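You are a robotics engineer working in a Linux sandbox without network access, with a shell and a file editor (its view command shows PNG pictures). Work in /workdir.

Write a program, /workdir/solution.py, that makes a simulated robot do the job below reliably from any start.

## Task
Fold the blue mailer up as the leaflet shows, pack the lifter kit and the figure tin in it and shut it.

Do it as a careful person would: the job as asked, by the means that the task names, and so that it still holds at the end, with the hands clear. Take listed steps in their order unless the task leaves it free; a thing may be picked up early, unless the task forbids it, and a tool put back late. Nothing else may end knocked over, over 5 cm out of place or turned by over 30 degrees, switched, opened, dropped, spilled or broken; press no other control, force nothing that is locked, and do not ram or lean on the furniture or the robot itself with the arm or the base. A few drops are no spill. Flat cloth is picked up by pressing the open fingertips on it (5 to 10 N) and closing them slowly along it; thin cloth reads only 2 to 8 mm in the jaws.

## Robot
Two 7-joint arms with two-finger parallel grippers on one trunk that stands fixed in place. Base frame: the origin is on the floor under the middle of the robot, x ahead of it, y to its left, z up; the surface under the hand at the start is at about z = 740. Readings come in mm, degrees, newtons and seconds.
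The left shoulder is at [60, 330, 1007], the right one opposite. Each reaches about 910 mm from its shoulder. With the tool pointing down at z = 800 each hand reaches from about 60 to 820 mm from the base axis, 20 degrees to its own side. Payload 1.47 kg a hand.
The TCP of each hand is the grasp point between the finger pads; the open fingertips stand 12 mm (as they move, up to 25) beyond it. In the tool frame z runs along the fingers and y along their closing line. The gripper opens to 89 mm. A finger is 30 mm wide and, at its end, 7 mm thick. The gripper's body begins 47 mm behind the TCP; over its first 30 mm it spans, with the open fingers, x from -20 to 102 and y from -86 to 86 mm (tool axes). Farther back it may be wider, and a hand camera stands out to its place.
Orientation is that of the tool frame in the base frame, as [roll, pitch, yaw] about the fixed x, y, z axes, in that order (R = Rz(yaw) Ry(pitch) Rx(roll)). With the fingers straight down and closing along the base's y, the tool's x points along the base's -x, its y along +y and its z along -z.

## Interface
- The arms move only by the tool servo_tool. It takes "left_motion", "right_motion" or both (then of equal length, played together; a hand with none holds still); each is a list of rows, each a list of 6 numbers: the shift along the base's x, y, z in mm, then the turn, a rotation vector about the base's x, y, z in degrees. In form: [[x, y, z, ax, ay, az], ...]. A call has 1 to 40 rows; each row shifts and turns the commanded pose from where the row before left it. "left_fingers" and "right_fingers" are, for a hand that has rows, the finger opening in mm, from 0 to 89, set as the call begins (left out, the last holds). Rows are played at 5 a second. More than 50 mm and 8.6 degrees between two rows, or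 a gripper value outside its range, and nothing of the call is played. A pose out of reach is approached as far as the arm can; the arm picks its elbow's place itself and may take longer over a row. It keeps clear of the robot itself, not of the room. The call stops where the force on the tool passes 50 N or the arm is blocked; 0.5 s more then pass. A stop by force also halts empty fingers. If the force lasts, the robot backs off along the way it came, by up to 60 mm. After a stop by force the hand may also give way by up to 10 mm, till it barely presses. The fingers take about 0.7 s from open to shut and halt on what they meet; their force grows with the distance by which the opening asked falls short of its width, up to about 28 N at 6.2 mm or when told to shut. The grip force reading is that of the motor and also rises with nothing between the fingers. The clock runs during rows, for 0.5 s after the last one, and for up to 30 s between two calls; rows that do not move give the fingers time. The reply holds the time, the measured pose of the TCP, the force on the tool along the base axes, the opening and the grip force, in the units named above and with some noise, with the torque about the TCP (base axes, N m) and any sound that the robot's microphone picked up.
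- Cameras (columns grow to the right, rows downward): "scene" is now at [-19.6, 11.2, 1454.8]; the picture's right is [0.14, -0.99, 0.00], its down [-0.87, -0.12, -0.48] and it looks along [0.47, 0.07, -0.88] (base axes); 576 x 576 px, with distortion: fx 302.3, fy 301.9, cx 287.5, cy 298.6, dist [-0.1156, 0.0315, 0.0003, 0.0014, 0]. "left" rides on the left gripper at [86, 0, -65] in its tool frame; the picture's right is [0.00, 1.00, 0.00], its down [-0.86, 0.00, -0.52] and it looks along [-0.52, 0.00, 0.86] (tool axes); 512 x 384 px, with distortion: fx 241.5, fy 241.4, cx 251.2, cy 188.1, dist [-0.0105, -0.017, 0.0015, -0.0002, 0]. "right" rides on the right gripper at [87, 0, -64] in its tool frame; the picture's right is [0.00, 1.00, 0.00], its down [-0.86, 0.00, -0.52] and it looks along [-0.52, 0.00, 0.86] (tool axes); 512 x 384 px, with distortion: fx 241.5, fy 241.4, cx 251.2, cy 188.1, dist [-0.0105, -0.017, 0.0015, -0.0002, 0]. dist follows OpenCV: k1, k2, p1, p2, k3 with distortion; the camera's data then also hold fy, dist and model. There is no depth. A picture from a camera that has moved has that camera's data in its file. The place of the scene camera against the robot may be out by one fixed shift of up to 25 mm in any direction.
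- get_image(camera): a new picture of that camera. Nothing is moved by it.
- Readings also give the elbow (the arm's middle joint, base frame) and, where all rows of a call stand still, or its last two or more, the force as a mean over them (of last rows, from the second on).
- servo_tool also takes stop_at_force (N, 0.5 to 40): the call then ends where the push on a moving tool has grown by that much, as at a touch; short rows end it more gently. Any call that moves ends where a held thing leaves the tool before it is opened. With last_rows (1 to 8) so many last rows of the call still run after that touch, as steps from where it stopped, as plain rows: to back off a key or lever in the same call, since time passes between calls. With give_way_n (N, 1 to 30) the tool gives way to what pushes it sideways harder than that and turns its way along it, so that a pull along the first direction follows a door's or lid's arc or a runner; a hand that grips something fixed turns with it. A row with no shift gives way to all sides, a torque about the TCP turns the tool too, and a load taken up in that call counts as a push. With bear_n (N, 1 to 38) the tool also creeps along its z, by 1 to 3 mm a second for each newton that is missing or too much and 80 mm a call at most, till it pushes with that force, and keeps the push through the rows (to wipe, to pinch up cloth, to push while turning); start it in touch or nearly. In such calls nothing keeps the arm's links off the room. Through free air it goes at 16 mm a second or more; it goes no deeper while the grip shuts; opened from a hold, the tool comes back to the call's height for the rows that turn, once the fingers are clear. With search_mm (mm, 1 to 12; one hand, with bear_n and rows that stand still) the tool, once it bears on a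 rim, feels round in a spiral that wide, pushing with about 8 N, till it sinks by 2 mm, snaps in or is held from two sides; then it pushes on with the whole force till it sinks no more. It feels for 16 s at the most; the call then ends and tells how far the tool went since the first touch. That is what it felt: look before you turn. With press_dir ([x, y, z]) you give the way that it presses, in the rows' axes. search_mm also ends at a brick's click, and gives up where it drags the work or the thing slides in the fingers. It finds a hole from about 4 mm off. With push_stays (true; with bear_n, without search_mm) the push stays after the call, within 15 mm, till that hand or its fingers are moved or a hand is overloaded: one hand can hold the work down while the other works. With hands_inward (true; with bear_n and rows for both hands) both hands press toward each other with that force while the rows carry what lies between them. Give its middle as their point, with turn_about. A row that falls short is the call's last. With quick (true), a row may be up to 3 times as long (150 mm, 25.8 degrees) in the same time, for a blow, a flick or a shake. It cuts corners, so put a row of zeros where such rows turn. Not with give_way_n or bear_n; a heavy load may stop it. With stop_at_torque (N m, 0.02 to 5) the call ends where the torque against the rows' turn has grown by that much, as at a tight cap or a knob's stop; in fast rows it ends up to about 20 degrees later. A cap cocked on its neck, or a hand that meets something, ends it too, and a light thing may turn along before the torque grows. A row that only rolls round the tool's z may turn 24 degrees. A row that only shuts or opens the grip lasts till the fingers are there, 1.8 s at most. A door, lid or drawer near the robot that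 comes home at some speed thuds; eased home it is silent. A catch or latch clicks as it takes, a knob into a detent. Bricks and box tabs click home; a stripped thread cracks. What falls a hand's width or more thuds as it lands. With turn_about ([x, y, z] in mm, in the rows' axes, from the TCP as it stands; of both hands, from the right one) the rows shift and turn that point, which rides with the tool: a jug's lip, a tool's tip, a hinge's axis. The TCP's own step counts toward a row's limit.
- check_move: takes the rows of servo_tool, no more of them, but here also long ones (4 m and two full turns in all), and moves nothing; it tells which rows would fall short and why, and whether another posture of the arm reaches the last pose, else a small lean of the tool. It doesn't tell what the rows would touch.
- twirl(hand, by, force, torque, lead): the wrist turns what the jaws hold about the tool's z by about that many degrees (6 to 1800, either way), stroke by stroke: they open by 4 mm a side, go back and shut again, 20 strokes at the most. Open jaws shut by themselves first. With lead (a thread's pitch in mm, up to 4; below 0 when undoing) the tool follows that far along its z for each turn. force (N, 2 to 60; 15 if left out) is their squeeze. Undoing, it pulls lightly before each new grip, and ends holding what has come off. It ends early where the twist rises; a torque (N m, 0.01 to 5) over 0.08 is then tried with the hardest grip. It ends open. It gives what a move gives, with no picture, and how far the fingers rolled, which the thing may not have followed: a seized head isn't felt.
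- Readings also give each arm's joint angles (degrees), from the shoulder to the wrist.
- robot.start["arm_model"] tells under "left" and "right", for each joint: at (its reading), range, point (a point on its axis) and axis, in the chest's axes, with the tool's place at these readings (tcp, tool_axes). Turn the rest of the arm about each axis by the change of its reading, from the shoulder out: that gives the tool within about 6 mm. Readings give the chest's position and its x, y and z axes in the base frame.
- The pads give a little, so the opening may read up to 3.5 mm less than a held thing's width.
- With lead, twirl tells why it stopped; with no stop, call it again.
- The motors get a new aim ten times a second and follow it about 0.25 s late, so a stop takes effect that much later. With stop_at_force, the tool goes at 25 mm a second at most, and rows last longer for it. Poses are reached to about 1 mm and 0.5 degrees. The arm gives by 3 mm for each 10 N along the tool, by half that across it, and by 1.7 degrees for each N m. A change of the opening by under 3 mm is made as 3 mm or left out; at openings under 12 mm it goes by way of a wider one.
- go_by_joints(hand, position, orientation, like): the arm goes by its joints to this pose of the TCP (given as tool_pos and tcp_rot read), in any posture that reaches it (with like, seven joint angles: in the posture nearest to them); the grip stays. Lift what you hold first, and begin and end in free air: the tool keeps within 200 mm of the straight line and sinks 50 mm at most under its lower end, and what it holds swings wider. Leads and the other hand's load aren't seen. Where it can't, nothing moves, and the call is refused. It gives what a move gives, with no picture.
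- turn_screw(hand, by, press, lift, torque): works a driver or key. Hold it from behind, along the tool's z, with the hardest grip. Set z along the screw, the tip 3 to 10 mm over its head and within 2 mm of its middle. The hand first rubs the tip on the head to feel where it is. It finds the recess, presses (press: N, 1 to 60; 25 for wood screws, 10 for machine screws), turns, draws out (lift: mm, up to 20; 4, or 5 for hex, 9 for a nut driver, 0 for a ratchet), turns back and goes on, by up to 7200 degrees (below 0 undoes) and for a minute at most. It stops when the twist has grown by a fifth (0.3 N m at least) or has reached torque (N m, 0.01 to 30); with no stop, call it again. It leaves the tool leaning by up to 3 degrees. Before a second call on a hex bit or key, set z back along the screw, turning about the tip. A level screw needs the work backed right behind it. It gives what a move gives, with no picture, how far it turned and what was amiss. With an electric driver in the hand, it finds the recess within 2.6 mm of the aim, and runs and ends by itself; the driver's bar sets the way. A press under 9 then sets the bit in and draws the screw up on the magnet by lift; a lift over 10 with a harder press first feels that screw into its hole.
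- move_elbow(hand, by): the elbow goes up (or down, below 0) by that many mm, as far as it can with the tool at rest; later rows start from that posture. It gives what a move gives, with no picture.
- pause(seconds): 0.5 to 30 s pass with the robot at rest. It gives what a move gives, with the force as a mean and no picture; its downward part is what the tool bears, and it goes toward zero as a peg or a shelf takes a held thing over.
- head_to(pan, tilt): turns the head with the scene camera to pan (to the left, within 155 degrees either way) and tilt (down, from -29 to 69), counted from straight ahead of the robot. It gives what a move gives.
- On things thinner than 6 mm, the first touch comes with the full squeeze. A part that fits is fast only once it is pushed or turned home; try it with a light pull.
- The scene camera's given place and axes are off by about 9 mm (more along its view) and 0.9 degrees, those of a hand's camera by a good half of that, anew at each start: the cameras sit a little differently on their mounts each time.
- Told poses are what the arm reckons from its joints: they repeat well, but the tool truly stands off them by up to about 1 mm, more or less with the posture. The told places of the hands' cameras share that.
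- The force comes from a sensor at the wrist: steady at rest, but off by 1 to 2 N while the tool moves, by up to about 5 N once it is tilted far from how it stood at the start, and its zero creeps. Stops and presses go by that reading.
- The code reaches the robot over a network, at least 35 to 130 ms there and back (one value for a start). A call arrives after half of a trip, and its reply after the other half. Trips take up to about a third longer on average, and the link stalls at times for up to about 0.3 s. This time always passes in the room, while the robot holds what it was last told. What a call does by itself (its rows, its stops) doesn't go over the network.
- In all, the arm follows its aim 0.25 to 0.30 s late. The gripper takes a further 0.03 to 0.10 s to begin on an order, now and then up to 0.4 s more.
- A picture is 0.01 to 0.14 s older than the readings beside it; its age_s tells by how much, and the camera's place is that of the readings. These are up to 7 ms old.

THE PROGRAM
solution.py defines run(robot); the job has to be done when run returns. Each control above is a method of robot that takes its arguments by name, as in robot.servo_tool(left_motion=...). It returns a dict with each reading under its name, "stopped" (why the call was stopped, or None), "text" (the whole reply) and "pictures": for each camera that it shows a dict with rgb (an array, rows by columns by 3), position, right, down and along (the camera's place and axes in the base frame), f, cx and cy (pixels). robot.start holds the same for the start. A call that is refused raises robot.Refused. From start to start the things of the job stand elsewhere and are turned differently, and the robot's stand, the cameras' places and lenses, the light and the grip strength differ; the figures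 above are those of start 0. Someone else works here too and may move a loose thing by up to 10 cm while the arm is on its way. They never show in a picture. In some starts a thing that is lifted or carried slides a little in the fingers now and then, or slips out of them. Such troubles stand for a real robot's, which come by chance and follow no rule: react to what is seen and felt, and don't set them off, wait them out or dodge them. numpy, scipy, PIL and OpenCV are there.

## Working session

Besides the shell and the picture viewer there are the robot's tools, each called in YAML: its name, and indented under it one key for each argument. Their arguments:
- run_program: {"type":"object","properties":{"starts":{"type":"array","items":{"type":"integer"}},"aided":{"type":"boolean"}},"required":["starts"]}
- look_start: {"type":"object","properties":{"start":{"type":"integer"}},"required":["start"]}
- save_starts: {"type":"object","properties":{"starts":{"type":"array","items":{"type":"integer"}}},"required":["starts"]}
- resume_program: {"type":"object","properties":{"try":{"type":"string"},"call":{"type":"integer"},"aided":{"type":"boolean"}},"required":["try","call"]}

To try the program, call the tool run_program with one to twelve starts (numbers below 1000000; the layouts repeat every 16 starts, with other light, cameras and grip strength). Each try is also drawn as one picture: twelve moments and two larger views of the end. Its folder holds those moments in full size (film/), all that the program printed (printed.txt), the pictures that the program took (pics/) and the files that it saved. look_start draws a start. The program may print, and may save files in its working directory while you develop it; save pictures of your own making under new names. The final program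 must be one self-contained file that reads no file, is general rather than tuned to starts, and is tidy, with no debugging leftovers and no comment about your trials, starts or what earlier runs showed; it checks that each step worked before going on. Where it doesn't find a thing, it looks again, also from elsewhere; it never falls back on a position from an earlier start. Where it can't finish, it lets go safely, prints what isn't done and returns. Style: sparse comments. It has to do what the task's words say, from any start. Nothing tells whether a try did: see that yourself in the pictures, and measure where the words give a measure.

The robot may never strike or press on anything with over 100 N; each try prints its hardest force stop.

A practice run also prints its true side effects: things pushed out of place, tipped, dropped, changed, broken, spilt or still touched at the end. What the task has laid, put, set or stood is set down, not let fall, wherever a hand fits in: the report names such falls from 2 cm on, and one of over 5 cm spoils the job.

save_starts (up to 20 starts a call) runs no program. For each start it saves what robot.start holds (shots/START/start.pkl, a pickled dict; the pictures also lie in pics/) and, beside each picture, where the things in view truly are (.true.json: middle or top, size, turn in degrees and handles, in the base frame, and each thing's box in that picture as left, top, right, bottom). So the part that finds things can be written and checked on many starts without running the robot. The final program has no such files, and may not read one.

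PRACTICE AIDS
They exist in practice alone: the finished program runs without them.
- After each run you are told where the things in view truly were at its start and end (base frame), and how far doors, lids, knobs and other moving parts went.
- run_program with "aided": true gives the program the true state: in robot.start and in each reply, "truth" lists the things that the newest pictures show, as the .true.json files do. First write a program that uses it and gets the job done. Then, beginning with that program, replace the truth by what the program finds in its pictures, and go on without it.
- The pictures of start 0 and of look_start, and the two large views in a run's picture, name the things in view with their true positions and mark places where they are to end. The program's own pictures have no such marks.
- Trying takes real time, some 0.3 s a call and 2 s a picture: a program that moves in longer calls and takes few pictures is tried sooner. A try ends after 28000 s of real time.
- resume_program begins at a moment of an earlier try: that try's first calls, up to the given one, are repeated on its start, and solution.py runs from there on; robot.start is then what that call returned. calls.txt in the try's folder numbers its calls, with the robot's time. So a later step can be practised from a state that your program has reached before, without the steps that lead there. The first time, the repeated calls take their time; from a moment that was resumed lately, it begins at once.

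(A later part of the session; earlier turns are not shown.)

```bash
cd /workdir; ls runs | tail -20; grep -E '!!|Trouble|Not done|PLACE|SPOT' runs/066*/printed.txt | cut -c1-220 | head -80; wc -l src/*.py
```

```text
060_start270
060_start271
061_start260
062_start273
062_start274
062_start276
062_start277
062_start280
062_start282
063_start273
064_start273
065_start273
066_start289
066_start290
066_start292
066_start293
066_start295
066_start298
066_start301
066_start302
runs/066_start289/printed.txt:20 SPOT lifter kit scene (array([ 433.6, -339.6,  750.6]), 73) err (array([3.6, 1.4, 1.1]), np.float64(0.4))
runs/066_start289/printed.txt:20 SPOT figure tin scene (array([ 339.7, -307.8,  749.7]), 68) err (array([ 3.7, -0.8,  0.2]), np.float64(2.2))
runs/066_start289/printed.txt:PLACE [334.5 107.7 -28. ] -> [360. 130.   2.]
runs/066_start289/printed.txt:PLACE [360.8 128.4 -11.9] -> [360. 130.   2.]
runs/066_start289/printed.txt:PLACE [359.9 135.9  -6. ] -> [360. 140.   2.]
runs/066_start289/printed.txt:PLACE [363.6 129.9  -5.7] -> [360. 130.   2.]
runs/066_start289/printed.txt:122 fold_back_wall:958  l[248.1 -13.1 181.5] e[222.2   0.2 131.9] F[-0.3  0.2  0.4] w0.0 j[-161  -21  175  100   25   56 -176]  !!left hand out of reach, approached as far as the arm can: ro
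runs/066_start289/printed.txt:Trouble: a pose is out of the arm's reach
runs/066_start289/printed.txt:129 rest:756<retreat:794  l[212.   35.9 247.5] e[ 162.  -134.1  -22.5] F[-0.2  0.1  0.4] w20.0 j[-165   -8  175  106   22   63 -175]  !!left hand out of reach, approached as far as the arm c
runs/066_start289/printed.txt:161 SPOT lifter kit scene (array([ 433.5, -339.6,  750.6]), 73) err (array([3.5, 1.4, 1.1]), np.float64(0.3))
runs/066_start289/printed.txt:162 SPOT figure tin scene (array([ 339.7, -307.8,  749.7]), 68) err (array([ 3.7, -0.8,  0.2]), np.float64(2.2))
runs/066_start289/printed.txt:PLACE [357.9 120.8   2.8] -> [410. 130.   2.]
runs/066_start289/printed.txt:373 SPOT lifter kit right (array([ 429.6, -340.8,  750.3]), 74) err (array([-0.4,  0.2,  0.8]), np.float64(0.7))
runs/066_start289/printed.txt:375 SPOT lifter kit right (array([ 429.8, -341.2,  751. ]), 73) err (array([-0.2, -0.2,  1.5]), np.float64(0.4))
runs/066_start289/printed.txt:390 SPOT lifter kit right (array([414.4, 133.7, 739.1]), 95) err (array([ 0.4,  4.7, -3.4]), np.float64(0.9))
runs/066_start289/printed.txt:392 SPOT figure tin right (array([ 334.8, -307.6,  748.9]), 66) err (array([-1.2, -0.6, -0.6]), np.float64(-0.3))
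runs/066_start289/printed.txt:394 SPOT figure tin right (array([ 335.5, -308.1,  750.8]), 67) err (array([-0.5, -1.1,  1.3]), np.float64(0.7))
runs/066_start289/printed.txt:409 SPOT figure tin right (array([414.8, 130.1, 761.3]), 92) err (array([ 0.8,  1.1, -0.2]), np.float64(-2.7))
runs/066_start290/printed.txt:20 SPOT lifter kit scene (array([ 398. , -107. ,  749.9]), 179) err (array([1. , 0. , 0.4]), np.float64(1.3))
runs/066_start290/printed.txt:20 SPOT figure tin scene (array([ 390.1, -206.3,  749.5]), 174) err (array([1.1, 0.7, 0. ]), np.float64(3.1))
runs/066_start290/printed.txt:PLACE [335.4 180.5 -16. ] -> [410. 220.   2.]
runs/066_start290/printed.txt:PLACE [403.8 217.8  -3.2] -> [410. 200.   2.]
runs/066_start290/printed.txt:PLACE [403.8 217.8  -3.2] -> [410. 200.   2.]
runs/066_start290/printed.txt:PLACE [407.7 212.8  -3.4] -> [410. 200.   2.]
runs/066_start290/printed.txt:115 SPOT lifter kit scene (array([ 398. , -107. ,  749.9]), 179) err (array([ 1. , -0. ,  0.4]), np.float64(1.3))
runs/066_start290/printed.txt:116 SPOT figure tin scene (array([ 390.3, -206.7,  749.5]), 173) err (array([1.3, 0.3, 0. ]), np.float64(1.9))
runs/066_start290/printed.txt:PLACE [409.1 193.1   2.5] -> [420. 230.   2.]
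runs/066_start290/printed.txt:327 SPOT lifter kit right (array([ 396.4, -106.8,  752.1]), 179) err (array([-0.6,  0.2,  2.6]), np.float64(0.8))
runs/066_start290/printed.txt:329 SPOT lifter kit right (array([ 395.6, -106.9,  751.5]), 178) err (array([-1.4,  0.1,  2. ]), np.float64(0.4))
runs/066_start290/printed.txt:344 SPOT lifter kit right (array([420.8, 237.3, 739.5]), 94) err (array([-1.2,  4.3, -3. ]), np.float64(1.0))
runs/066_start290/printed.txt:346 SPOT figure tin right (array([ 387. , -206.2,  750.1]), 172) err (array([-2. ,  0.8,  0.6]), np.float64(0.6))
runs/066_start290/printed.txt:348 SPOT figure tin right (array([ 386.4, -206.4,  750. ]), 172) err (array([-2.6,  0.6,  0.5]), np.float64(0.5))
runs/066_start290/printed.txt:363 SPOT figure tin right (array([419.1, 239.2, 758.7]), 92) err (array([-1.9,  5.2, -2.8]), np.float64(-1.1))
runs/066_start292/printed.txt:20 SPOT lifter kit scene (array([ 379.4, -353. ,  749.9]), 171) err (array([ 0.4, -2. ,  0.4]), np.float64(2.4))
runs/066_start292/printed.txt:20 SPOT figure tin scene (array([ 403.7, -255.6,  749.4]), 163) err (array([ 1.7, -1.6, -0.1]), np.float64(1.0))
runs/066_start292/printed.txt:PLACE [304.3  72.8   3. ] -> [400. 160.   2.]
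runs/066_start292/printed.txt:38 slide:834<fold_front_wall:921  l[135.6  31.6  30.5] e[-99.4 -74.2   3.1] F[ 0.1 -0.  -0.6] w0.0 j[-43  32  63 140 -38  23 -38] r[-40.  -19.6  30.6] e[-99.  -75.6   3.1] F[0.  0.9 0.1] w0.
runs/066_start292/printed.txt:Trouble: stopped in row 3 (right hand): the force on the tool passed its limit at 50 N (the readings are from after the stop); the commanded pose is now the measured one
runs/066_start292/printed.txt:PLACE [304.5  77.9   3.6] -> [400. 160.   2.]
runs/066_start292/printed.txt:PLACE [392.9 150.6   0.7] -> [400. 160.   2.]
runs/066_start292/printed.txt:PLACE [392.9 150.6   0.7] -> [400. 160.   2.]
runs/066_start292/printed.txt:PLACE [398.4 145.9   1. ] -> [400. 160.   2.]
runs/066_start292/printed.txt:157 SPOT lifter kit scene (array([ 379.5, -352.9,  750.1]), 171) err (array([ 0.5, -1.9,  0.6]), np.float64(2.3))
runs/066_start292/printed.txt:158 SPOT figure tin scene (array([ 403.7, -255.7,  749.4]), 164) err (array([ 1.7, -1.7, -0.1]), np.float64(1.5))
runs/066_start292/printed.txt:PLACE [400.8 152.8   2.5] -> [410. 150.   2.]
runs/066_start292/printed.txt:369 SPOT lifter kit right (array([ 378.6, -352. ,  750.3]), 169) err (array([-0.4, -1. ,  0.8]), np.float64(-0.0))
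runs/066_start292/printed.txt:371 SPOT lifter kit right (array([ 378.6, -352. ,  750.7]), 169) err (array([-0.4, -1. ,  1.2]), np.float64(0.4))
runs/066_start292/printed.txt:386 SPOT lifter kit right (array([411.6, 154.4, 738.4]), 92) err (array([ 0.6,  3.4, -4.1]), np.float64(0.8))
runs/066_start292/printed.txt:388 SPOT figure tin right (array([ 401.6, -254.5,  749.1]), 162) err (array([-0.4, -0.5, -0.4]), np.float64(0.3))
runs/066_start292/printed.txt:390 SPOT figure tin right (array([ 400.5, -254.6,  749. ]), 162) err (array([-1.5, -0.6, -0.5]), np.float64(0.0))
runs/066_start292/printed.txt:405 SPOT figure tin right (array([412.3, 150.8, 763.1]), 90) err (array([ 1.3, -2.2,  1.6]), np.float64(-1.9))
runs/066_start293/printed.txt:20 SPOT lifter kit scene (array([ 551.8, -243.2,  750. ]), 47) err (array([-0.2,  1.8,  0.5]), np.float64(0.0))
runs/066_start293/printed.txt:20 SPOT figure tin scene (array([ 483.7, -172.4,  749.5]), 39) err (array([1.7, 0.6, 0. ]), np.float64(-0.7))
runs/066_start293/printed.txt:PLACE [507.4 208.1 -19.1] -> [470. 160.   2.]
runs/066_start293/printed.txt:PLACE [476.3 179.5  -6.9] -> [470. 160.   2.]
runs/066_start293/printed.txt:PLACE [476.3 179.5  -6.9] -> [470. 160.   2.]
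runs/066_start293/printed.txt:PLACE [479.1 175.1  -7. ] -> [420. 150.   2.]
runs/066_start293/printed.txt:115 SPOT lifter kit scene (array([ 551.8, -243.5,  749.9]), 47) err (array([-0.2,  1.5,  0.4]), np.float64(-0.4))
runs/066_start293/printed.txt:116 SPOT figure tin scene (array([ 483.5, -172.5,  749.6]), 39) err (array([1.5, 0.5, 0.1]), np.float64(-0.6))
runs/066_start293/printed.txt:PLACE [414.5 144.1   2.9] -> [420. 150.   2.]
runs/066_start293/printed.txt:327 SPOT lifter kit right (array([ 551.6, -244.1,  751.5]), 48) err (array([-0.4,  0.9,  2. ]), np.float64(0.5))
runs/066_start293/printed.txt:329 SPOT lifter kit right (array([ 552.4, -244.5,  751.8]), 47) err (array([0.4, 0.5, 2.3]), np.float64(0.3))
runs/066_start293/printed.txt:344 SPOT lifter kit right (array([414.9, 154.4, 739.1]), 91) err (array([-0.1,  4.4, -3.4]), np.float64(0.3))
runs/066_start293/printed.txt:346 SPOT figure tin right (array([ 480.6, -174.1,  748.9]), 40) err (array([-1.4, -1.1, -0.6]), np.float64(0.2))
runs/066_start293/printed.txt:348 SPOT figure tin right (array([ 480.9, -173.1,  749. ]), 41) err (array([-1.1, -0.1, -0.5]), np.float64(0.6))
runs/066_start293/printed.txt:363 SPOT figure tin right (array([414.6, 150.7, 762.1]), 91) err (array([-0.4, -0.3,  0.6]), np.float64(-0.3))
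runs/066_start295/printed.txt:20 SPOT lifter kit scene (array([ 426.5, -217.6,  750.4]), 106) err (array([ 0.5, -0.6,  0.9]), np.float64(-0.4))
runs/066_start295/printed.txt:20 SPOT figure tin scene (array([ 524.6, -196.4,  749.8]), 100) err (array([ 0.6, -1.4,  0.3]), np.float64(1.4))
runs/066_start295/printed.txt:PLACE [316.2 175.8  -5.4] -> [360. 130.   2.]
runs/066_start295/printed.txt:PLACE [355.7 142.   -2.5] -> [360. 130.   2.]
runs/066_start295/printed.txt:PLACE [355.7 142.   -2.5] -> [360. 130.   2.]
runs/066_start295/printed.txt:PLACE [360.8 137.7  -2.9] -> [360. 130.   2.]
runs/066_start295/printed.txt:114 SPOT lifter kit scene (array([ 427.1, -217.3,  750.3]), 104) err (array([ 1.1, -0.3,  0.8]), np.float64(-1.8))
runs/066_start295/printed.txt:115 SPOT figure tin scene (array([ 525.3, -196.6,  749.8]), 100) err (array([ 1.3, -1.6,  0.3]), np.float64(1.4))
runs/066_start295/printed.txt:PLACE [358.9 126.9   2.9] -> [410. 140.   2.]
runs/066_start295/printed.txt:326 SPOT lifter kit right (array([ 426.1, -217.6,  752.1]), 105) err (array([ 0.1, -0.6,  2.6]), np.float64(-0.7))
runs/066_start295/printed.txt:328 SPOT lifter kit right (array([ 426.6, -217.2,  750.5]), 106) err (array([ 0.6, -0.2,  1. ]), np.float64(-0.4))
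runs/066_start295/printed.txt:343 SPOT lifter kit right (array([405.3, 143.4, 739.2]), 93) err (array([ 0.3,  4.4, -3.3]), np.float64(0.5))
runs/066_start295/printed.txt:345 SPOT figure tin right (array([ 524.1, -196.7,  748.9]), 99) err (array([ 0.1, -1.7, -0.6]), np.float64(-0.1))
runs/066_start295/printed.txt:347 SPOT figure tin right (array([ 524.6, -197. ,  750.1]), 98) err (array([ 0.6, -2. ,  0.6]), np.float64(-0.6))
  119 src/a_head.py
  244 src/b_eyes.py
  149 src/b_model.py
  138 src/c_arms.py
  621 src/d_steps.py
   83 src/z_dev.py
 1354 total
```

```bash
cd /workdir; cat build.sh; cat dev/show.sh; cat src/a_head.py src/b_model.py
```

```text
#!/bin/sh
# usage: build.sh [dev] [experiment file]
cd /workdir; cat src/a_head.py src/b_model.py src/b_eyes.py src/c_arms.py src/d_steps.py ${1:+src/z_dev.py} $2 > solution.py; python3 -c "import ast;ast.parse(open('solution.py').read())"
#!/bin/sh
# show.sh RUN from to [j]
if [ -n "$4" ]; then F='s/xxxx//'; else F='s/ j\[[^]]*\]//g'; fi
awk -v a=$2 -v b=$3 '{ if ($1+0>0) n=$1+0; if (n>=a && n<=b) print }' /workdir/runs/$1/printed.txt | grep -v '^\.\.\.\.' | sed -E "$F; s/  +/ /g; s/\[ /[/g; s/ out of reach, approached as far as the arm can//; s/\(1 is at the shoulder\)//; s/np.float64//g; s/array//g" | cut -c1-${W:-230}
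"""Folds the blue mailer, packs the lifter kit and the figure tin in it and shuts it.

Poses are (position, rotation) pairs in the mailer's frame: the origin lies on the table under
the middle of its floor, u runs toward the lid, v to the left, z up. A side is +1 (left) or -1.
"""
from collections import namedtuple

import cv2
import numpy as np
from scipy.optimize import least_squares
from scipy.spatial.transform import Rotation

U, V, Z = np.eye(3)
LEFT, RIGHT = 1, -1
HAND = {LEFT: "left", RIGHT: "right"}
TABLE = 740.0
SHOULDER, WRIST = np.array([60, 330, 1007.0]), 247
LEAN = 20
POSTURE = [-60, 40, 90, 130, -10, 55]

# The mailer, mm: half the floor, then wall, lid and tuck flap from crease to crease.
DEPTH, WIDTH, WALL, LID, TUCK = 51.5, 88.2, 63.2, 99.6, 56.2
SKIN = 1.5
RIM = SKIN + WALL
BLUE = np.array([80, 110, 144])
GOODS = {"lifter kit": (100, 52, 19), "figure tin": (70, 44, 17)}

# The table from above, in cells of 4 mm.
CELL, CORNER = 4, np.array([60, -640, 0])
GRID = CORNER + CELL * np.moveaxis(np.mgrid[:230, :330, :1], 0, -1)[:, :, 0]

Match = namedtuple("Match", "points gain panel offset merit against")


class Failed(Exception):
    pass


def require(condition, trouble):
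    if not condition:
        raise Failed(trouble)


def sin(deg):
    return np.sin(np.radians(deg))


def cos(deg):
    return np.cos(np.radians(deg))


def vec(*parts):
    return np.array(parts, float)


def dot(a, b):
    return (a * b).sum(-1)


def unit(vectors):
    return vectors / (np.linalg.norm(vectors, axis=-1, keepdims=True) + 1e-9)


def sample(image, pixels):
    if not pixels.size:
        return np.zeros(pixels.shape[:2] + image.shape[2:])
    return cv2.remap(image, np.float32(pixels), None, cv2.INTER_LINEAR)


def patches(mask, core):
    """The convex outlines of those patches of the mask that hold enough of the core."""
    _, labels = cv2.connectedComponents(cv2.dilate(np.uint8(mask), np.ones((3, 3))))
    for label in np.flatnonzero(np.bincount(labels[core], minlength=1) > 40):
        yield cv2.convexHull(np.float32(np.argwhere((labels == label) & mask)[:, ::-1]))[:, 0]


def depth_map(mask):
    """How far each cell lies inside the mask, in mm; below 0 outside."""
    return CELL * (cv2.distanceTransform(mask, cv2.DIST_L2, 5) - cv2.distanceTransform(1 - mask, cv2.DIST_L2, 5))


def read_map(depths, points):
    cells = np.clip(np.round((points - CORNER[:2]) / CELL).astype(int), 0, np.subtract(depths.shape, 1))
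    return depths[cells[..., 0], cells[..., 1]]


def turn(axis, deg):
    return Rotation.from_rotvec(np.radians(deg) * np.asarray(axis, float)).as_matrix()


def sweep(start, end, step):
    return np.linspace(start, end, max(1, int(np.ceil(abs(end - start) / step))) + 1)[1:]


def swing(pose, pivot, axis, deg):
    rotation = turn(axis, deg)
    return pivot + rotation @ (pose[0] - pivot), rotation @ pose[1]


def shifted(pose, *by):
    return pose[0] + vec(*by), pose[1]


def backed(pose, by):
    return pose[0] - by * pose[1][:, 2], pose[1]


def pointing(camera, side=0, back=0):
    """Fingers down, the camera toward `camera`, the wrist leant toward +v (side) and +u (back)."""
    x = camera / np.linalg.norm(camera)
    return turn(U, -side) @ turn(V, back) @ np.c_[x, np.cross(x, Z), -Z]


def tip(point, rotation, opening=0, finger=0, across=0, beyond=0):
    """The pose that puts the end of one finger (+1, -1), or the middle of both, at a point."""
    length = np.sqrt(55 ** 2 - (opening / 2 - 9) ** 2) - 29.9
    return vec(*point) - rotation @ vec(across, finger * opening / 2, length - beyond), rotation


def cut_out():
    """Per hinge: the panel it hangs on, the way outward and the flat outline, beginning at the crease."""
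    def mirrored(*half):
        return [(half[0][0], -half[0][1]), *half, *[(u, -v) for u, v in half[:0:-1]]]

    def strip(side, *half):
        return [(u, side * v) for v, u in mirrored(*half)]

    fold, end = DEPTH + WALL, DEPTH + WALL + LID
    notch = [(-fold + 11 * cos(a), 11 * sin(a)) for a in (90, 55, 20)]
    corner = [(end + TUCK - 18 + 18 * sin(a), 54 + 18 * cos(a)) for a in (0, 30, 60, 90)]
    panels = {"floor": (None, -U, mirrored((DEPTH, WIDTH), (-DEPTH, WIDTH))),
              "front": ("floor", -U, mirrored((-DEPTH, 85), (-fold, 85), *notch)),
              "back": (None, U, mirrored((DEPTH, 85), (fold, 85))),
              "lid": ("back", U, mirrored((fold, 77), (end, 77))),
              "tuck": ("lid", U, mirrored((end, 72), *corner))}
    ear = (111, 85), (54, 85), (54, 132.5), (96, 132.5), (111, 108)
    wing = (207, 77), (116, 77), (116, 82), (121, 102), (136, 121), (158, 132), (187, 132)
    for side in HAND:
        out = side * V
        panels["ear", side, -1] = "front", out, [(-u, side * v) for u, v in ear]
        panels["ear", side, 1] = "back", out, [(u, side * v) for u, v in ear]
        panels["wing", side] = "lid", out, [(u, side * v) for u, v in wing]
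        panels["outer", side] = "floor", out, strip(side, (WIDTH, 53), (151.6, 53))
        panels["top", side] = ("outer", side), out, strip(side, (151.6, 53), (158.2, 53))
        panels["inner", side] = ("top", side), out, strip(side, (158.2, 49), (219.5, 46))
    return panels


class Card:
    """The mailer as hinged panels, with points along their edges."""

    def __init__(self):
        panels = cut_out()
        self.names = list(panels)
        self.parents = [self.names.index(parent) if parent else -1 for parent, _, _ in panels.values()]
        self.axes = np.array([np.cross(out, Z) for _, out, _ in panels.values()])
        self.outlines = [np.c_[outline, np.full(len(outline), SKIN)] for _, _, outline in panels.values()]
        self.pivots = np.array([outline[0] for outline in self.outlines])
        self.carries = np.eye(len(panels) + 1)
        self.chart = np.full((1200, 1200), -1, np.int8)
        edges = []
        for k, outline in enumerate(self.outlines):
            self.carries[k] += self.carries[self.parents[k]] * (self.parents[k] >= 0)
            cv2.fillPoly(self.chart, [np.int32(np.round(outline[:, 1::-1] * 2 + 600))], k)
            way = np.sign(cv2.contourArea(np.float32(outline[:, :2]), True))
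            for a, b in zip(outline, np.roll(outline, -1, 0)):
                length = np.linalg.norm(b - a)
                count = max(1, round(length / 6))
                edges += [(k, *(a + (b - a) * (i + 0.5) / count), *(way * (b - a) / length)) for i in range(count)]
        edges = np.array(edges)
        self.panel, self.points, self.tangents = edges[:, 0].astype(int), edges[:, 1:4], edges[:, 4:]
        self.cut = self.panel_at(self.points + 0.8 * np.cross(self.tangents, Z)) < 0

    def panel_at(self, points):
        cell = np.clip(points[..., :2] * 2 + 600.5, 0, 1199).astype(int)
        return self.chart[cell[..., 0], cell[..., 1]]

    def fold(self, state):
        """The rotation and shift of each panel, for a state of x, y, yaw and the hinge angles."""
        turns = Rotation.from_rotvec(self.axes * state[3:, None], degrees=True).as_matrix()
        rotations, shifts = np.empty((len(turns) + 1, 3, 3)), np.empty((len(turns) + 1, 3))
        rotations[-1], shifts[-1] = turn(Z, state[2]), (*state[:2], TABLE)
        for k, (parent, pivot) in enumerate(zip(self.parents, self.pivots)):
            rotations[k] = rotations[parent] @ turns[k]
            shifts[k] = shifts[parent] + (rotations[parent] - rotations[k]) @ pivot
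        return rotations[:-1], shifts[:-1]

    def nearest(self, folded, eye, points):
        """Where the rays from the eye first meet card, with the points at 1."""
        rotations, shifts = folded
        start, rays = (eye - shifts)[:, None] @ rotations, (points - eye) @ rotations
        share = (SKIN - start[..., 2]) / (rays[..., 2] + 1e-9)
        hit = self.panel_at(start + share[..., None] * rays) == np.arange(len(shifts))[:, None]
        return np.where(hit & (share > 0), share, np.inf).min(0)

    def edges(self, folded, eye, margin):
        """The points where blue ends, seen from the eye: place, tangent, way out, panel, whether on the outline."""
        rotations, shifts = (part[self.panel] for part in folded)
        points = np.einsum("nij,nj->ni", rotations, self.points) + shifts
        tangents, normals = np.einsum("nij,nj->ni", rotations, self.tangents), rotations[:, :, 2]
        sight = unit(eye - points)
        facing = np.sign(dot(normals, sight))[:, None]
        out = unit(np.cross(tangents, sight)) * facing
        points += SKIN * np.where(self.cut[:, None], normals * facing, out)
        tan = self.cut & (dot(np.cross(tangents, normals), sight) > 0.13 * margin)
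        outline = np.isinf(self.nearest(folded, eye, points + margin * self.cut[:, None] * out))
        keep = np.flatnonzero((tan | outline) & (np.abs(dot(tangents, sight)) < 0.95))
        keep = keep[self.nearest(folded, eye, points[keep]) > 0.997]
        keep = keep[np.isfinite(self.nearest(folded, eye, points[keep] - margin * out[keep]))]
        return points[keep], tangents[keep], out[keep], self.panel[keep], outline[keep]


class View:
    """A picture. `mount` corrects its camera: a shift and a turn in its own axes, and how far edges bleed."""

    def __init__(self, camera, picture, mount, balance):
        self.camera, self.picture, self.mount = camera, picture, mount
        self.rgb = cv2.GaussianBlur(np.float32(picture["rgb"] * balance), (0, 0), 0.7)
        red, green, blue = np.moveaxis(self.rgb, 2, 0)
        warm = (red + green) / 2
        self.layers = np.float32(np.dstack([warm - 0.66 * blue, warm + 0.3 < 0.84 * blue, red > 1.35 * blue + 10]))

    def pose(self):
        axes = np.array([self.picture[name] for name in ("right", "down", "along")]).T
        return self.picture["position"] + axes @ self.mount[:3], axes @ turn(self.mount[3:6], 1)

    def project(self, points):
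        eye, axes = self.pose()
        x, y, z = np.moveaxis((points - eye) @ axes, -1, 0)
        x, y = np.clip([x, y] / np.maximum(z, 1), -1.6, 1.6)
        k1, k2, p1, p2, k3 = self.picture["dist"]
        square = x * x + y * y
        gain = 1 + square * (k1 + square * (k2 + square * k3)) + 2 * (p1 * y + p2 * x)
        return np.stack([self.picture["f"] * (x * gain + p2 * square) + self.picture["cx"],
                         self.picture["fy"] * (y * gain + p1 * square) + self.picture["cy"]], -1)

    def rays(self, pixels):
        picture = self.picture
        lens = np.array([[picture["f"], 0, picture["cx"]], [0, picture["fy"], picture["cy"]], [0, 0, 1]])
        flat = cv2.undistortPoints(pixels[:, None], lens, vec(*picture["dist"]))[:, 0]
        return np.c_[flat, np.ones(len(flat))] @ self.pose()[1].T

    def from_above(self, image):
        return sample(image, self.project(GRID + TABLE * Z))

    def match(self, card, folded, reach):
        """Seeks each edge of the model within `reach` pixels; a point is against the model if its colours are wrong."""
        eye = self.pose()[0]
        margin = 2.2 * np.linalg.norm(eye - folded[1][0]) / self.picture["f"]
        points, tangents, out, panel, outline = card.edges(folded, eye, margin)
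        pixels = self.project(points)
        across = unit(self.project(points + tangents) - pixels) @ [[0, 1], [-1, 0]]
        gain = dot(self.project(points + out) - pixels, across)
        across *= np.sign(gain)[:, None]
        steps = np.arange(-reach - 2.5, reach + 2.6, 0.5)
        line = pixels[:, None] + steps[:, None] * across[:, None]
        pale, blue, wood = np.moveaxis(sample(self.layers, line), -1, 0)
        rise = pale[:, 6:-2] - pale[:, 2:-6]
        middle, before, after = rise[:, 1:-1], rise[:, :-2], rise[:, 2:]
        peak = (middle >= before) & (middle > after) & (middle > 7) & (blue[:, :-10] > 0.5)
        offsets = steps[5:-5] + 0.25 * (after - before) / np.maximum(2 * middle - before - after, 1e-6) - self.mount[6]
        merit = peak * np.minimum(middle / 25, 1) / (1 + (2 * offsets / reach) ** 2)
        best = np.arange(len(points)), merit.argmax(1)
        centre = len(steps) // 2
        against = (wood[:, centre - 5] > 0.5) | outline & (blue[:, centre + 5] > 0.5)
        return Match(points, out * np.abs(gain)[:, None], panel, offsets[best] * peak[best], merit[best], against)
```

```bash
cd /workdir; cat src/b_eyes.py src/c_arms.py
```

```text
class Eyes:
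    """Keeps the mailer's place and hinge angles, by fitting the card to the edges in pictures."""

    CAMERAS = "left", "right", "scene"

    def __init__(self, robot):
        self.robot, self.card = robot, Card()
        self.place = np.zeros(3)
        self.angles = dict.fromkeys(self.card.names, 0)
        self.mounts, self.balances = np.zeros((3, 7)), np.ones((3, 3))
        self.fixed = set()
        self.survey, self.goods = [], {}
        self.inland = self.room = None

    def frame(self):
        return vec(*self.place[:2], TABLE), turn(Z, self.place[2])

    def state(self):
        return np.r_[self.place, list(self.angles.values())]

    def keep(self, state):
        self.place = state[:3]
        self.angles.update(zip(self.card.names, state[3:]))

    def view(self, camera, picture=None):
        picture, index = picture or self.robot.get_image(camera=camera)["pictures"][camera], self.CAMERAS.index(camera)
        return View(camera, picture, self.mounts[index], self.balances[index])

    def fit(self, views, state, slack, play, reaches):
        """Robust least squares; `slack` and `play` tell how far the state and the mounts may be expected to be out."""
        size = len(state)
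        start = np.r_[state, self.mounts.ravel()]
        now, stiffness = start.copy(), np.r_[slack, np.ravel(play)] ** -2.0
        for reach in reaches:
            rotations, shifts = folded = self.card.fold(now[:size])
            axes = np.einsum("nij,nj->ni", rotations, self.card.axes)
            pivots = np.einsum("nij,nj->ni", rotations, self.card.pivots) + shifts
            normal, pull = np.diag(stiffness), stiffness * (start - now)
            for view in views:
                match, (eye, sight) = view.match(self.card, folded, reach), view.pose()
                moment = np.radians(np.cross(match.points, match.gain))
                slope, first = np.zeros((len(moment), len(now))), size + 7 * self.CAMERAS.index(view.camera)
                slope[:, :2] = match.gain[:, :2]
                slope[:, 2] = moment[:, 2] - np.radians(np.cross(vec(*now[:2], 0), match.gain)[:, 2])
                slope[:, 3:size] = moment @ axes.T - np.radians(match.gain @ np.cross(axes, pivots).T)
                slope[:, 3:size] *= self.card.carries[match.panel, :-1]
                about_eye = np.radians(np.cross(eye, match.gain)) - moment
                slope[:, first:first + 7] = np.c_[-match.gain @ sight, about_eye @ sight, np.ones(len(moment))]
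                weight = 0.3 * match.merit / (1 + (4 * match.offset / reach) ** 2)
                normal += slope.T @ (weight[:, None] * slope)
                pull += slope.T @ (weight * match.offset)
            now += np.linalg.solve(normal, pull)
            self.mounts[:] = now[size:].reshape(3, 7)
        return now[:size]

    def support(self, views, state, reach=3):
        """How many edge points the pictures bear out, and how many they deny."""
        folded = self.card.fold(state)
        matches = [view.match(self.card, folded, reach) for view in views]
        return sum(match.merit.sum() for match in matches), sum(match.against.sum() for match in matches)

    def search(self, views, state, yaws):
        """The place at which the card's shadow, cast from each camera onto the table, covers most blue."""
        maps = [view.from_above(view.layers[..., 1] - view.layers[..., 2]) for view in views]
        best = -np.inf, state
        for yaw in yaws:
            rotations, shifts = self.card.fold(np.r_[state[:2], yaw, state[3:]])
            score = 0
            for view, seen in zip(views, maps):
                eye, shadow = view.pose()[0], np.zeros((201, 201), np.float32)
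                for outline, rotation, shift in zip(self.card.outlines, rotations, shifts):
                    rays = outline @ rotation.T + shift - eye
                    flat = eye[:2] + rays[:, :2] * (eye[2] - TABLE) / np.maximum(-rays[:, 2:], 30) - state[:2]
                    cv2.fillPoly(shadow, [np.int32(np.round(flat[:, ::-1] / CELL + 100))], 1)
                score = score + cv2.filter2D(seen, -1, shadow, borderType=cv2.BORDER_CONSTANT)
            cell = np.unravel_index(score[:170].argmax(), score.shape)
            if score[cell] > best[0]:
                best = score[cell], np.r_[GRID[cell][:2], yaw, state[3:]]
        return best[1]

    def find_blank(self):
        self.mounts[:], self.balances[:] = 0, 1
        flat, still = [10, 10, 5] + [1e-3] * len(self.angles), np.full((3, 7), 1e-3)
        for pan, tilt in ((12, 60), (-15, 55), (40, 55)):
            self.robot.head_to(pan=pan, tilt=tilt)
            view = self.view("scene")
            state = self.search([view], self.state(), range(-180, 180, 4))
            state = self.fit([view], state, flat, still, (8, 6, 4, 4))
            borne_out, denied = self.support([view], state, 5)
            if borne_out > max(90, 2 * denied):
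                self.keep(state)
                self.survey = [view]
                return
        raise Failed("the flat mailer is not to be seen")

    def collect(self, camera):
        self.survey.append(self.view(camera))

    def calibrate(self):
        """Finds how the cameras sit on their mounts, and their colour casts; returns whether all views agree."""
        fixed, hands = [1e-3] * len(self.angles), self.survey[1:-1]
        play = [[5, 5, 5, 0.6, 0.6, 0.6, 1]] * 2 + [[20, 20, 20, 1, 1, 1, 0.3]]
        state = self.search(hands, self.state(), self.place[2] + np.arange(-6, 7, 2))
        self.mounts[2, :3] += self.survey[0].pose()[1].T @ np.r_[(state - self.state())[:2], 0]
        state = self.fit(self.survey, state, [30, 30, 10] + fixed, play, (14, 14, 10, 10, 7, 5, 4, 3, 3, 3))
        self.keep(state)
        origin, axes = self.frame()
        face = origin + np.moveaxis(np.mgrid[-100:250:10, -60:61:10, 3:4], 0, -1)[:, :, 0] @ axes.T
        for camera, balance in zip(self.CAMERAS, self.balances):
            colours = np.vstack([sample(view.rgb, view.project(face)) for view in self.survey if view.camera == camera])
            colours = colours[colours[..., 2] > colours[..., 0]]
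            if len(colours):
                gains = BLUE / np.median(colours, 0)
                balance[:] = gains / gains[1]
        self.survey = [self.view(view.camera, view.picture) for view in self.survey]
        supports = [self.support([view], state) for view in self.survey]
        return all(borne_out > 3 * denied for borne_out, denied in supports)

    def scan(self, views, state, hinge):
        index = 3 + self.card.names.index(hinge)
        angles = state[index] + np.arange(-150, 151, 1.5 if hinge in ("back", "lid") else 3)
        best = -np.inf, state
        for angle in angles[(angles > (-110 if hinge == "lid" else -12)) & (angles < 125)]:
            trial = state.copy()
            trial[index] = angle
            score = np.subtract(*self.support(views, trial, 5)) - 0.04 * abs(angle - state[index])
            if score > best[0]:
                best = score, trial
        return best[1]

    def refine(self, views, state, hinges):
        slack = [8, 8, 4] + [8 if name in hinges else 0.01 if name in self.fixed else 2.5 for name in self.angles]
        play = [[0.7, 0.7, 0.7, 0.1, 0.1, 0.1, 0.2]] * 2 + [[4, 4, 4, 0.3, 0.3, 0.3, 0.2]]
        mounts = self.mounts.copy()
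        state = self.fit(views, state, slack, play, (9, 7))
        for hinge in hinges:
            state = self.scan(views, state, hinge)
        self.mounts[:] = mounts
        state = self.fit(views, state, slack, play, (8, 6, 4, 3, 3, 3))
        support = self.support(views, state)
        self.mounts[:] = mounts
        return state, *support

    def track(self, hinges):
        """Measures the mailer anew; the named hinges may stand anywhere. Returns whether it was found."""
        views, expected = [self.view(camera) for camera in self.CAMERAS], self.state()
        best = self.refine(views, expected, hinges)
        for loose in hinges, [name for name in self.angles if name in hinges or name not in self.fixed]:
            if best[1] > max(220, 7 * best[2]):
                break
            other = self.refine(views, self.search(views, expected, expected[2] + np.arange(-40, 41, 4)), loose)
            if other[1] - other[2] > 1.1 * (best[1] - best[2]) + 15:
                best = other
        if best[1] < max(100, 2.5 * best[2]):
            return False
        self.keep(best[0])
        return True

    def spot(self, name, view, foot=10):
        """Fits the thing's rounded box to the patch of its colour: its foot's middle and its heading, or None."""
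        size, eye = vec(*GOODS[name]), view.pose()[0]
        redness, yellowness = np.moveaxis(-np.diff(np.log(view.rgb + 4)), 2, 0)
        if name == "lifter kit":
            mask, radius = (yellowness > 0.55) & (yellowness > redness + 0.38) & (redness > -0.1), 1
        else:
            mask, radius = (redness > 0.35) & (redness > yellowness + 0.12), 2.5
        glare = (view.rgb[..., 1] > 150) & (redness > -0.1) & (np.minimum(redness, yellowness) < 0.12)
        corners = (np.argwhere(np.ones((2, 2, 2))) - 0.5) * (size - 2 * radius) + size * Z / 2
        ways = np.array([cos(np.arange(0, 360, 10)), sin(np.arange(0, 360, 10))])
        best = 1.5, None
        for pixels in [*patches(mask, mask), *patches(mask | glare, mask)]:
            rays = view.rays(pixels)
            top = eye + rays * (TABLE + foot + size[2] - eye[2]) / np.minimum(rays[:, 2:], -0.05)
            middle, sides, angle = cv2.minAreaRect(np.float32(top[:, :2]))
            if not 0.6 < max(sides) / size[0] < 1.6 or read_map(self.inland, vec(*middle)) < 0:
                continue

            def misses(guess):
                points = guess[:3] + corners @ turn(Z, guess[3]).T
                rounding = radius * view.picture["f"] / np.linalg.norm(points - eye, axis=1, keepdims=True)
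                gaps = (view.project(points) @ ways + rounding).max(0) - (pixels @ ways).max(0) - guess[4]
                return np.r_[gaps / (1 + gaps ** 2) ** 0.25, (guess[2] - TABLE - foot) / 4, 2 * (guess[4] - 0.5)]

            found = least_squares(misses, [*middle, TABLE + foot, angle + 90 * (sides[0] < sides[1]), 0.5])
            if np.linalg.norm(found.fun) / 6 < best[0]:
                best = np.linalg.norm(found.fun) / 6, (found.x[:3], (found.x[3] + 45) % 180 - 45)
        return best[1]

    def find_good(self, name, cameras, foot=10):
        for camera in cameras:
            found = self.spot(name, self.view(camera), foot)
            if found:
                jump = found[1] - (self.goods[name] or found)[1]
                self.goods[name] = found[0], found[1] - 180 * np.sign(jump) * (abs(jump) > 160)
                return True
        return False

    def map_table(self):
        """Notes how far each spot lies from the table's edge and from other things, and where the goods are."""
        view = self.survey[0]
        red, green, blue = np.moveaxis(np.log(view.from_above(view.rgb) + 4), 2, 0)
        origin, axes = self.frame()
        blank = np.uint8(self.card.panel_at((GRID - origin) @ axes) >= 0)
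        near = cv2.distanceTransform(1 - blank, cv2.DIST_L2, 3) * CELL
        off = [part - np.median(part[(near > 10) & (near < 60)]) for part in (red - green, green - blue, green)]
        wood = (np.abs(off[0]) < 0.14) & (np.abs(off[1]) < 0.25) & (off[2] > -0.6)
        wood = cv2.morphologyEx(np.uint8(wood), cv2.MORPH_OPEN, np.ones((3, 3))) > 0
        _, labels = cv2.connectedComponents(np.uint8(wood | (near < 10)), connectivity=4)
        free = labels == labels[blank > 0][0]
        table = np.zeros_like(blank)
        cv2.fillConvexPoly(table, cv2.convexHull(np.argwhere(free & wood)[:, ::-1].astype(np.int32)), 1)
        things = cv2.morphologyEx(table & ~free, cv2.MORPH_OPEN, np.ones((7, 7)))
        self.inland, self.room = depth_map(table), depth_map(1 - things)
        for name in GOODS:
            self.goods[name] = self.spot(name, view)

    def clear_place(self):
        """The place that suits the arms best, with room for the card and the hands, there and on the way."""
        places = np.moveaxis(np.mgrid[300:551:10, 50:281:10, -12:13:2], 0, -1).reshape(-1, 3).astype(float)

        def lack(depths, points, margin, share=1):
            x, y, yaw = (self.place + share * (places - self.place)).T
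            u, v = np.transpose(points)[..., None]
            spots = np.stack([x + u * cos(yaw) - v * sin(yaw), y + u * sin(yaw) + v * cos(yaw)], -1)
            return np.maximum(margin - read_map(depths, spots).min(0), 0)

        goods = np.zeros(GRID.shape[:2], np.uint8)
        for name, found in self.goods.items():
            if found:
                within = (GRID - found[0]) @ turn(Z, found[1])
                goods |= (2 * np.abs(within[..., :2]) < GOODS[name][:2]).all(-1)
        end = 270 if self.angles["back"] < 60 else 215
        reach = [(u, v) for u in (-50, 0, 50) for v in (-228, 228)] + [(end, v) for v in (-70, 0, 70)]
        reach += [(u, v) for u in (-110, 110, 190) for v in (-135, 135)]
        cost = lack(self.room, reach, 14) + lack(self.inland, [(-DEPTH, -WIDTH), (-DEPTH, WIDTH)], 30)
        cost += sum(lack(self.room, reach, 8, share) for share in (0.4, 0.6, 0.8))
        if self.angles["front"] < 45:
            cost += lack(self.inland, [(-DEPTH - WALL, -30)], 28)
        if self.angles["back"] >= 60:
            cost += lack(depth_map(1 - goods), [(-60, -290), (-24, -290), (12, -290), (-90, -240), (90, -240)], 15)
        strain = (((places - (420, 140, 2)) / (15, 30, 2)) ** 2).sum(1)
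        return places[np.argmin(3 * cost + strain + np.linalg.norm((places - self.place)[:, :2], axis=1) / 20)]


class Arms:
    """Plays paths of poses given in the mailer's frame."""

    def __init__(self, robot):
        self.robot = robot
        self.reply = robot.start
        self.origin, self.axes = vec(0, 0, TABLE), np.eye(3)
        self.aim = {side: self.measured(side) for side in HAND}
        self.clicked = False

    def measured(self, side):
        angles = self.reply[HAND[side] + "_tcp_rot"]
        return (vec(*self.reply[HAND[side] + "_tool_pos"]),
                Rotation.from_euler("xyz", angles, degrees=True).as_matrix())

    def settle(self, *sides):
        self.aim.update({side: self.measured(side) for side in sides})

    def local(self, pose):
        return self.axes.T @ (pose[0] - self.origin), self.axes.T @ pose[1]

    def pose(self, side):
        return self.local(self.aim[side])

    def position(self, side):
        return self.local(self.measured(side))[0]

    def force(self, side):
        return self.axes.T @ self.reply[HAND[side] + "_ft_force"]

    def opening(self, side):
        return self.reply[HAND[side] + "_gripper_width"]

    def holds_card(self, side):
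        return 1.5 < self.opening(side) < 5.5

    def rows(self, paths, step):
        rows = {side: [] for side in paths}
        for k in range(max(map(len, paths.values()))):
            legs = {}
            for side, path in paths.items():
                position, rotation = path[min(k, len(path) - 1)]
                old, new = self.aim[side], (self.origin + self.axes @ position, self.axes @ rotation)
                legs[side] = np.r_[new[0] - old[0], Rotation.from_matrix(new[1] @ old[1].T).as_rotvec(degrees=True)]
                self.aim[side] = new
            size = max(max(np.linalg.norm(leg[:3]) / step, np.linalg.norm(leg[3:]) / 8) for leg in legs.values())
            count = max(1, int(np.ceil(size - 1e-6)))
            for side, leg in legs.items():
                rows[side] += [(leg / count).tolist()] * count
        return rows

    def play(self, paths, fingers=None, step=40, slack=15, **options):
        """Returns whether the paths were played to their end, or False after a touch that was asked for."""
        rows, short = self.rows(paths, step), False
        options.update({HAND[side] + "_fingers": float(width) for side, width in (fingers or {}).items()})
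        for first in range(0, max(map(len, rows.values())), 40):
            motion = {HAND[side] + "_motion": part[first:first + 40] for side, part in rows.items()}
            self.reply = self.robot.servo_tool(**motion, **options)
            self.clicked |= "click" in str(self.reply.get("heard"))
            short |= "out of reach" in self.reply["text"]
            if self.reply["stopped"]:
                break
        stopped = self.reply["stopped"]
        gap = max(np.linalg.norm(self.measured(side)[0] - self.aim[side][0]) for side in paths)
        if stopped or short or "bear_n" in options:
            self.settle(*paths)
        if stopped and not (fingers if "left the tool" in stopped else "stop_at_force" in options):
            raise Failed(stopped)
        if short and not stopped and gap > slack:
            raise Failed("a pose is out of the arm's reach")
        return not stopped

    def move(self, side, path, fingers=None, **options):
        return self.play({side: path}, None if fingers is None else {side: fingers}, **options)

    def nudge(self, side, *by, **options):
        return self.move(side, [shifted(self.pose(side), *by)], **options)

    def travel(self, paths, fingers=None):
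        """A move that ends in free air, where the measured pose is the commanded one."""
        self.play(paths, fingers, slack=60)
        self.settle(*paths)

    def fly(self, side, path, fingers=None):
        self.travel({side: path}, None if fingers is None else {side: fingers})

    def posture(self, side, pose, elbow, wrist):
        """Joint angles for a pose, with the upper arm leant out by about `elbow` and the last joint near `wrist`."""
        model = self.robot.start["arm_model"][HAND[side]]
        position, rotation = self.origin + self.axes @ pose[0] - self.robot.start["chest position"], self.axes @ pose[1]

        def misses(joints):
            axes, shift, points = np.eye(3), np.zeros(3), []
            for point, axis, angle in zip(np.array(model["point"]), model["axis"], joints - model["at"]):
                points.append(shift + axes @ point)
                axes = axes @ turn(unit(vec(*axis)), angle)
                shift = points[-1] - axes @ point
            return np.r_[shift + axes @ model["tcp"] - position,
                         200 * (axes @ np.transpose(model["tool_axes"]) - rotation).ravel(),
                         30 * (unit(points[3] - points[0]) - (0, side * sin(elbow), cos(elbow)))]

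        lowest, highest = np.transpose(model["range"]) + [[8], [-8]]
        lowest[1:3] = 15
        lowest[6], highest[6] = max(lowest[6], wrist - 110), min(highest[6], wrist + 110)
        return least_squares(misses, [*POSTURE, wrist], bounds=(lowest, highest)).x

    def swing_to(self, side, pose, elbow, wrist=-80):
        """Goes through free air by the joints, since rows would let the elbow drift."""
        angles = Rotation.from_matrix(self.axes @ pose[1]).as_euler("xyz", degrees=True)
        position, like = self.origin + self.axes @ pose[0], self.posture(side, pose, elbow, wrist)
        try:
            self.reply = self.robot.go_by_joints(hand=HAND[side], position=position.tolist(),
                                                 orientation=angles.tolist(), like=like.tolist())
        except self.robot.Refused:
            return self.fly(side, [pose])
        self.settle(side)
        require(not self.reply["stopped"], self.reply["stopped"])

    def draw_in_elbow(self, side):
        if side * self.reply[HAND[side] + "_elbow"][1] > 560:
            self.reply = self.robot.move_elbow(hand=HAND[side], by=50)
            self.settle(side)

    def grip(self, side, width):
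        self.move(side, [self.pose(side)] * 4, width)
        return self.opening(side)

    def touch(self, side, depth, force=2):
        """Goes down slowly; returns whether it met something."""
        return not self.nudge(side, 0, 0, -depth, step=1.5, stop_at_force=force)

    def bear(self, side, force):
        self.nudge(side, 0, 0, 0, bear_n=force, push_stays=True, press_dir=[0, 0, -1])

    def wait(self, seconds):
        self.reply = self.robot.pause(seconds=seconds)
```

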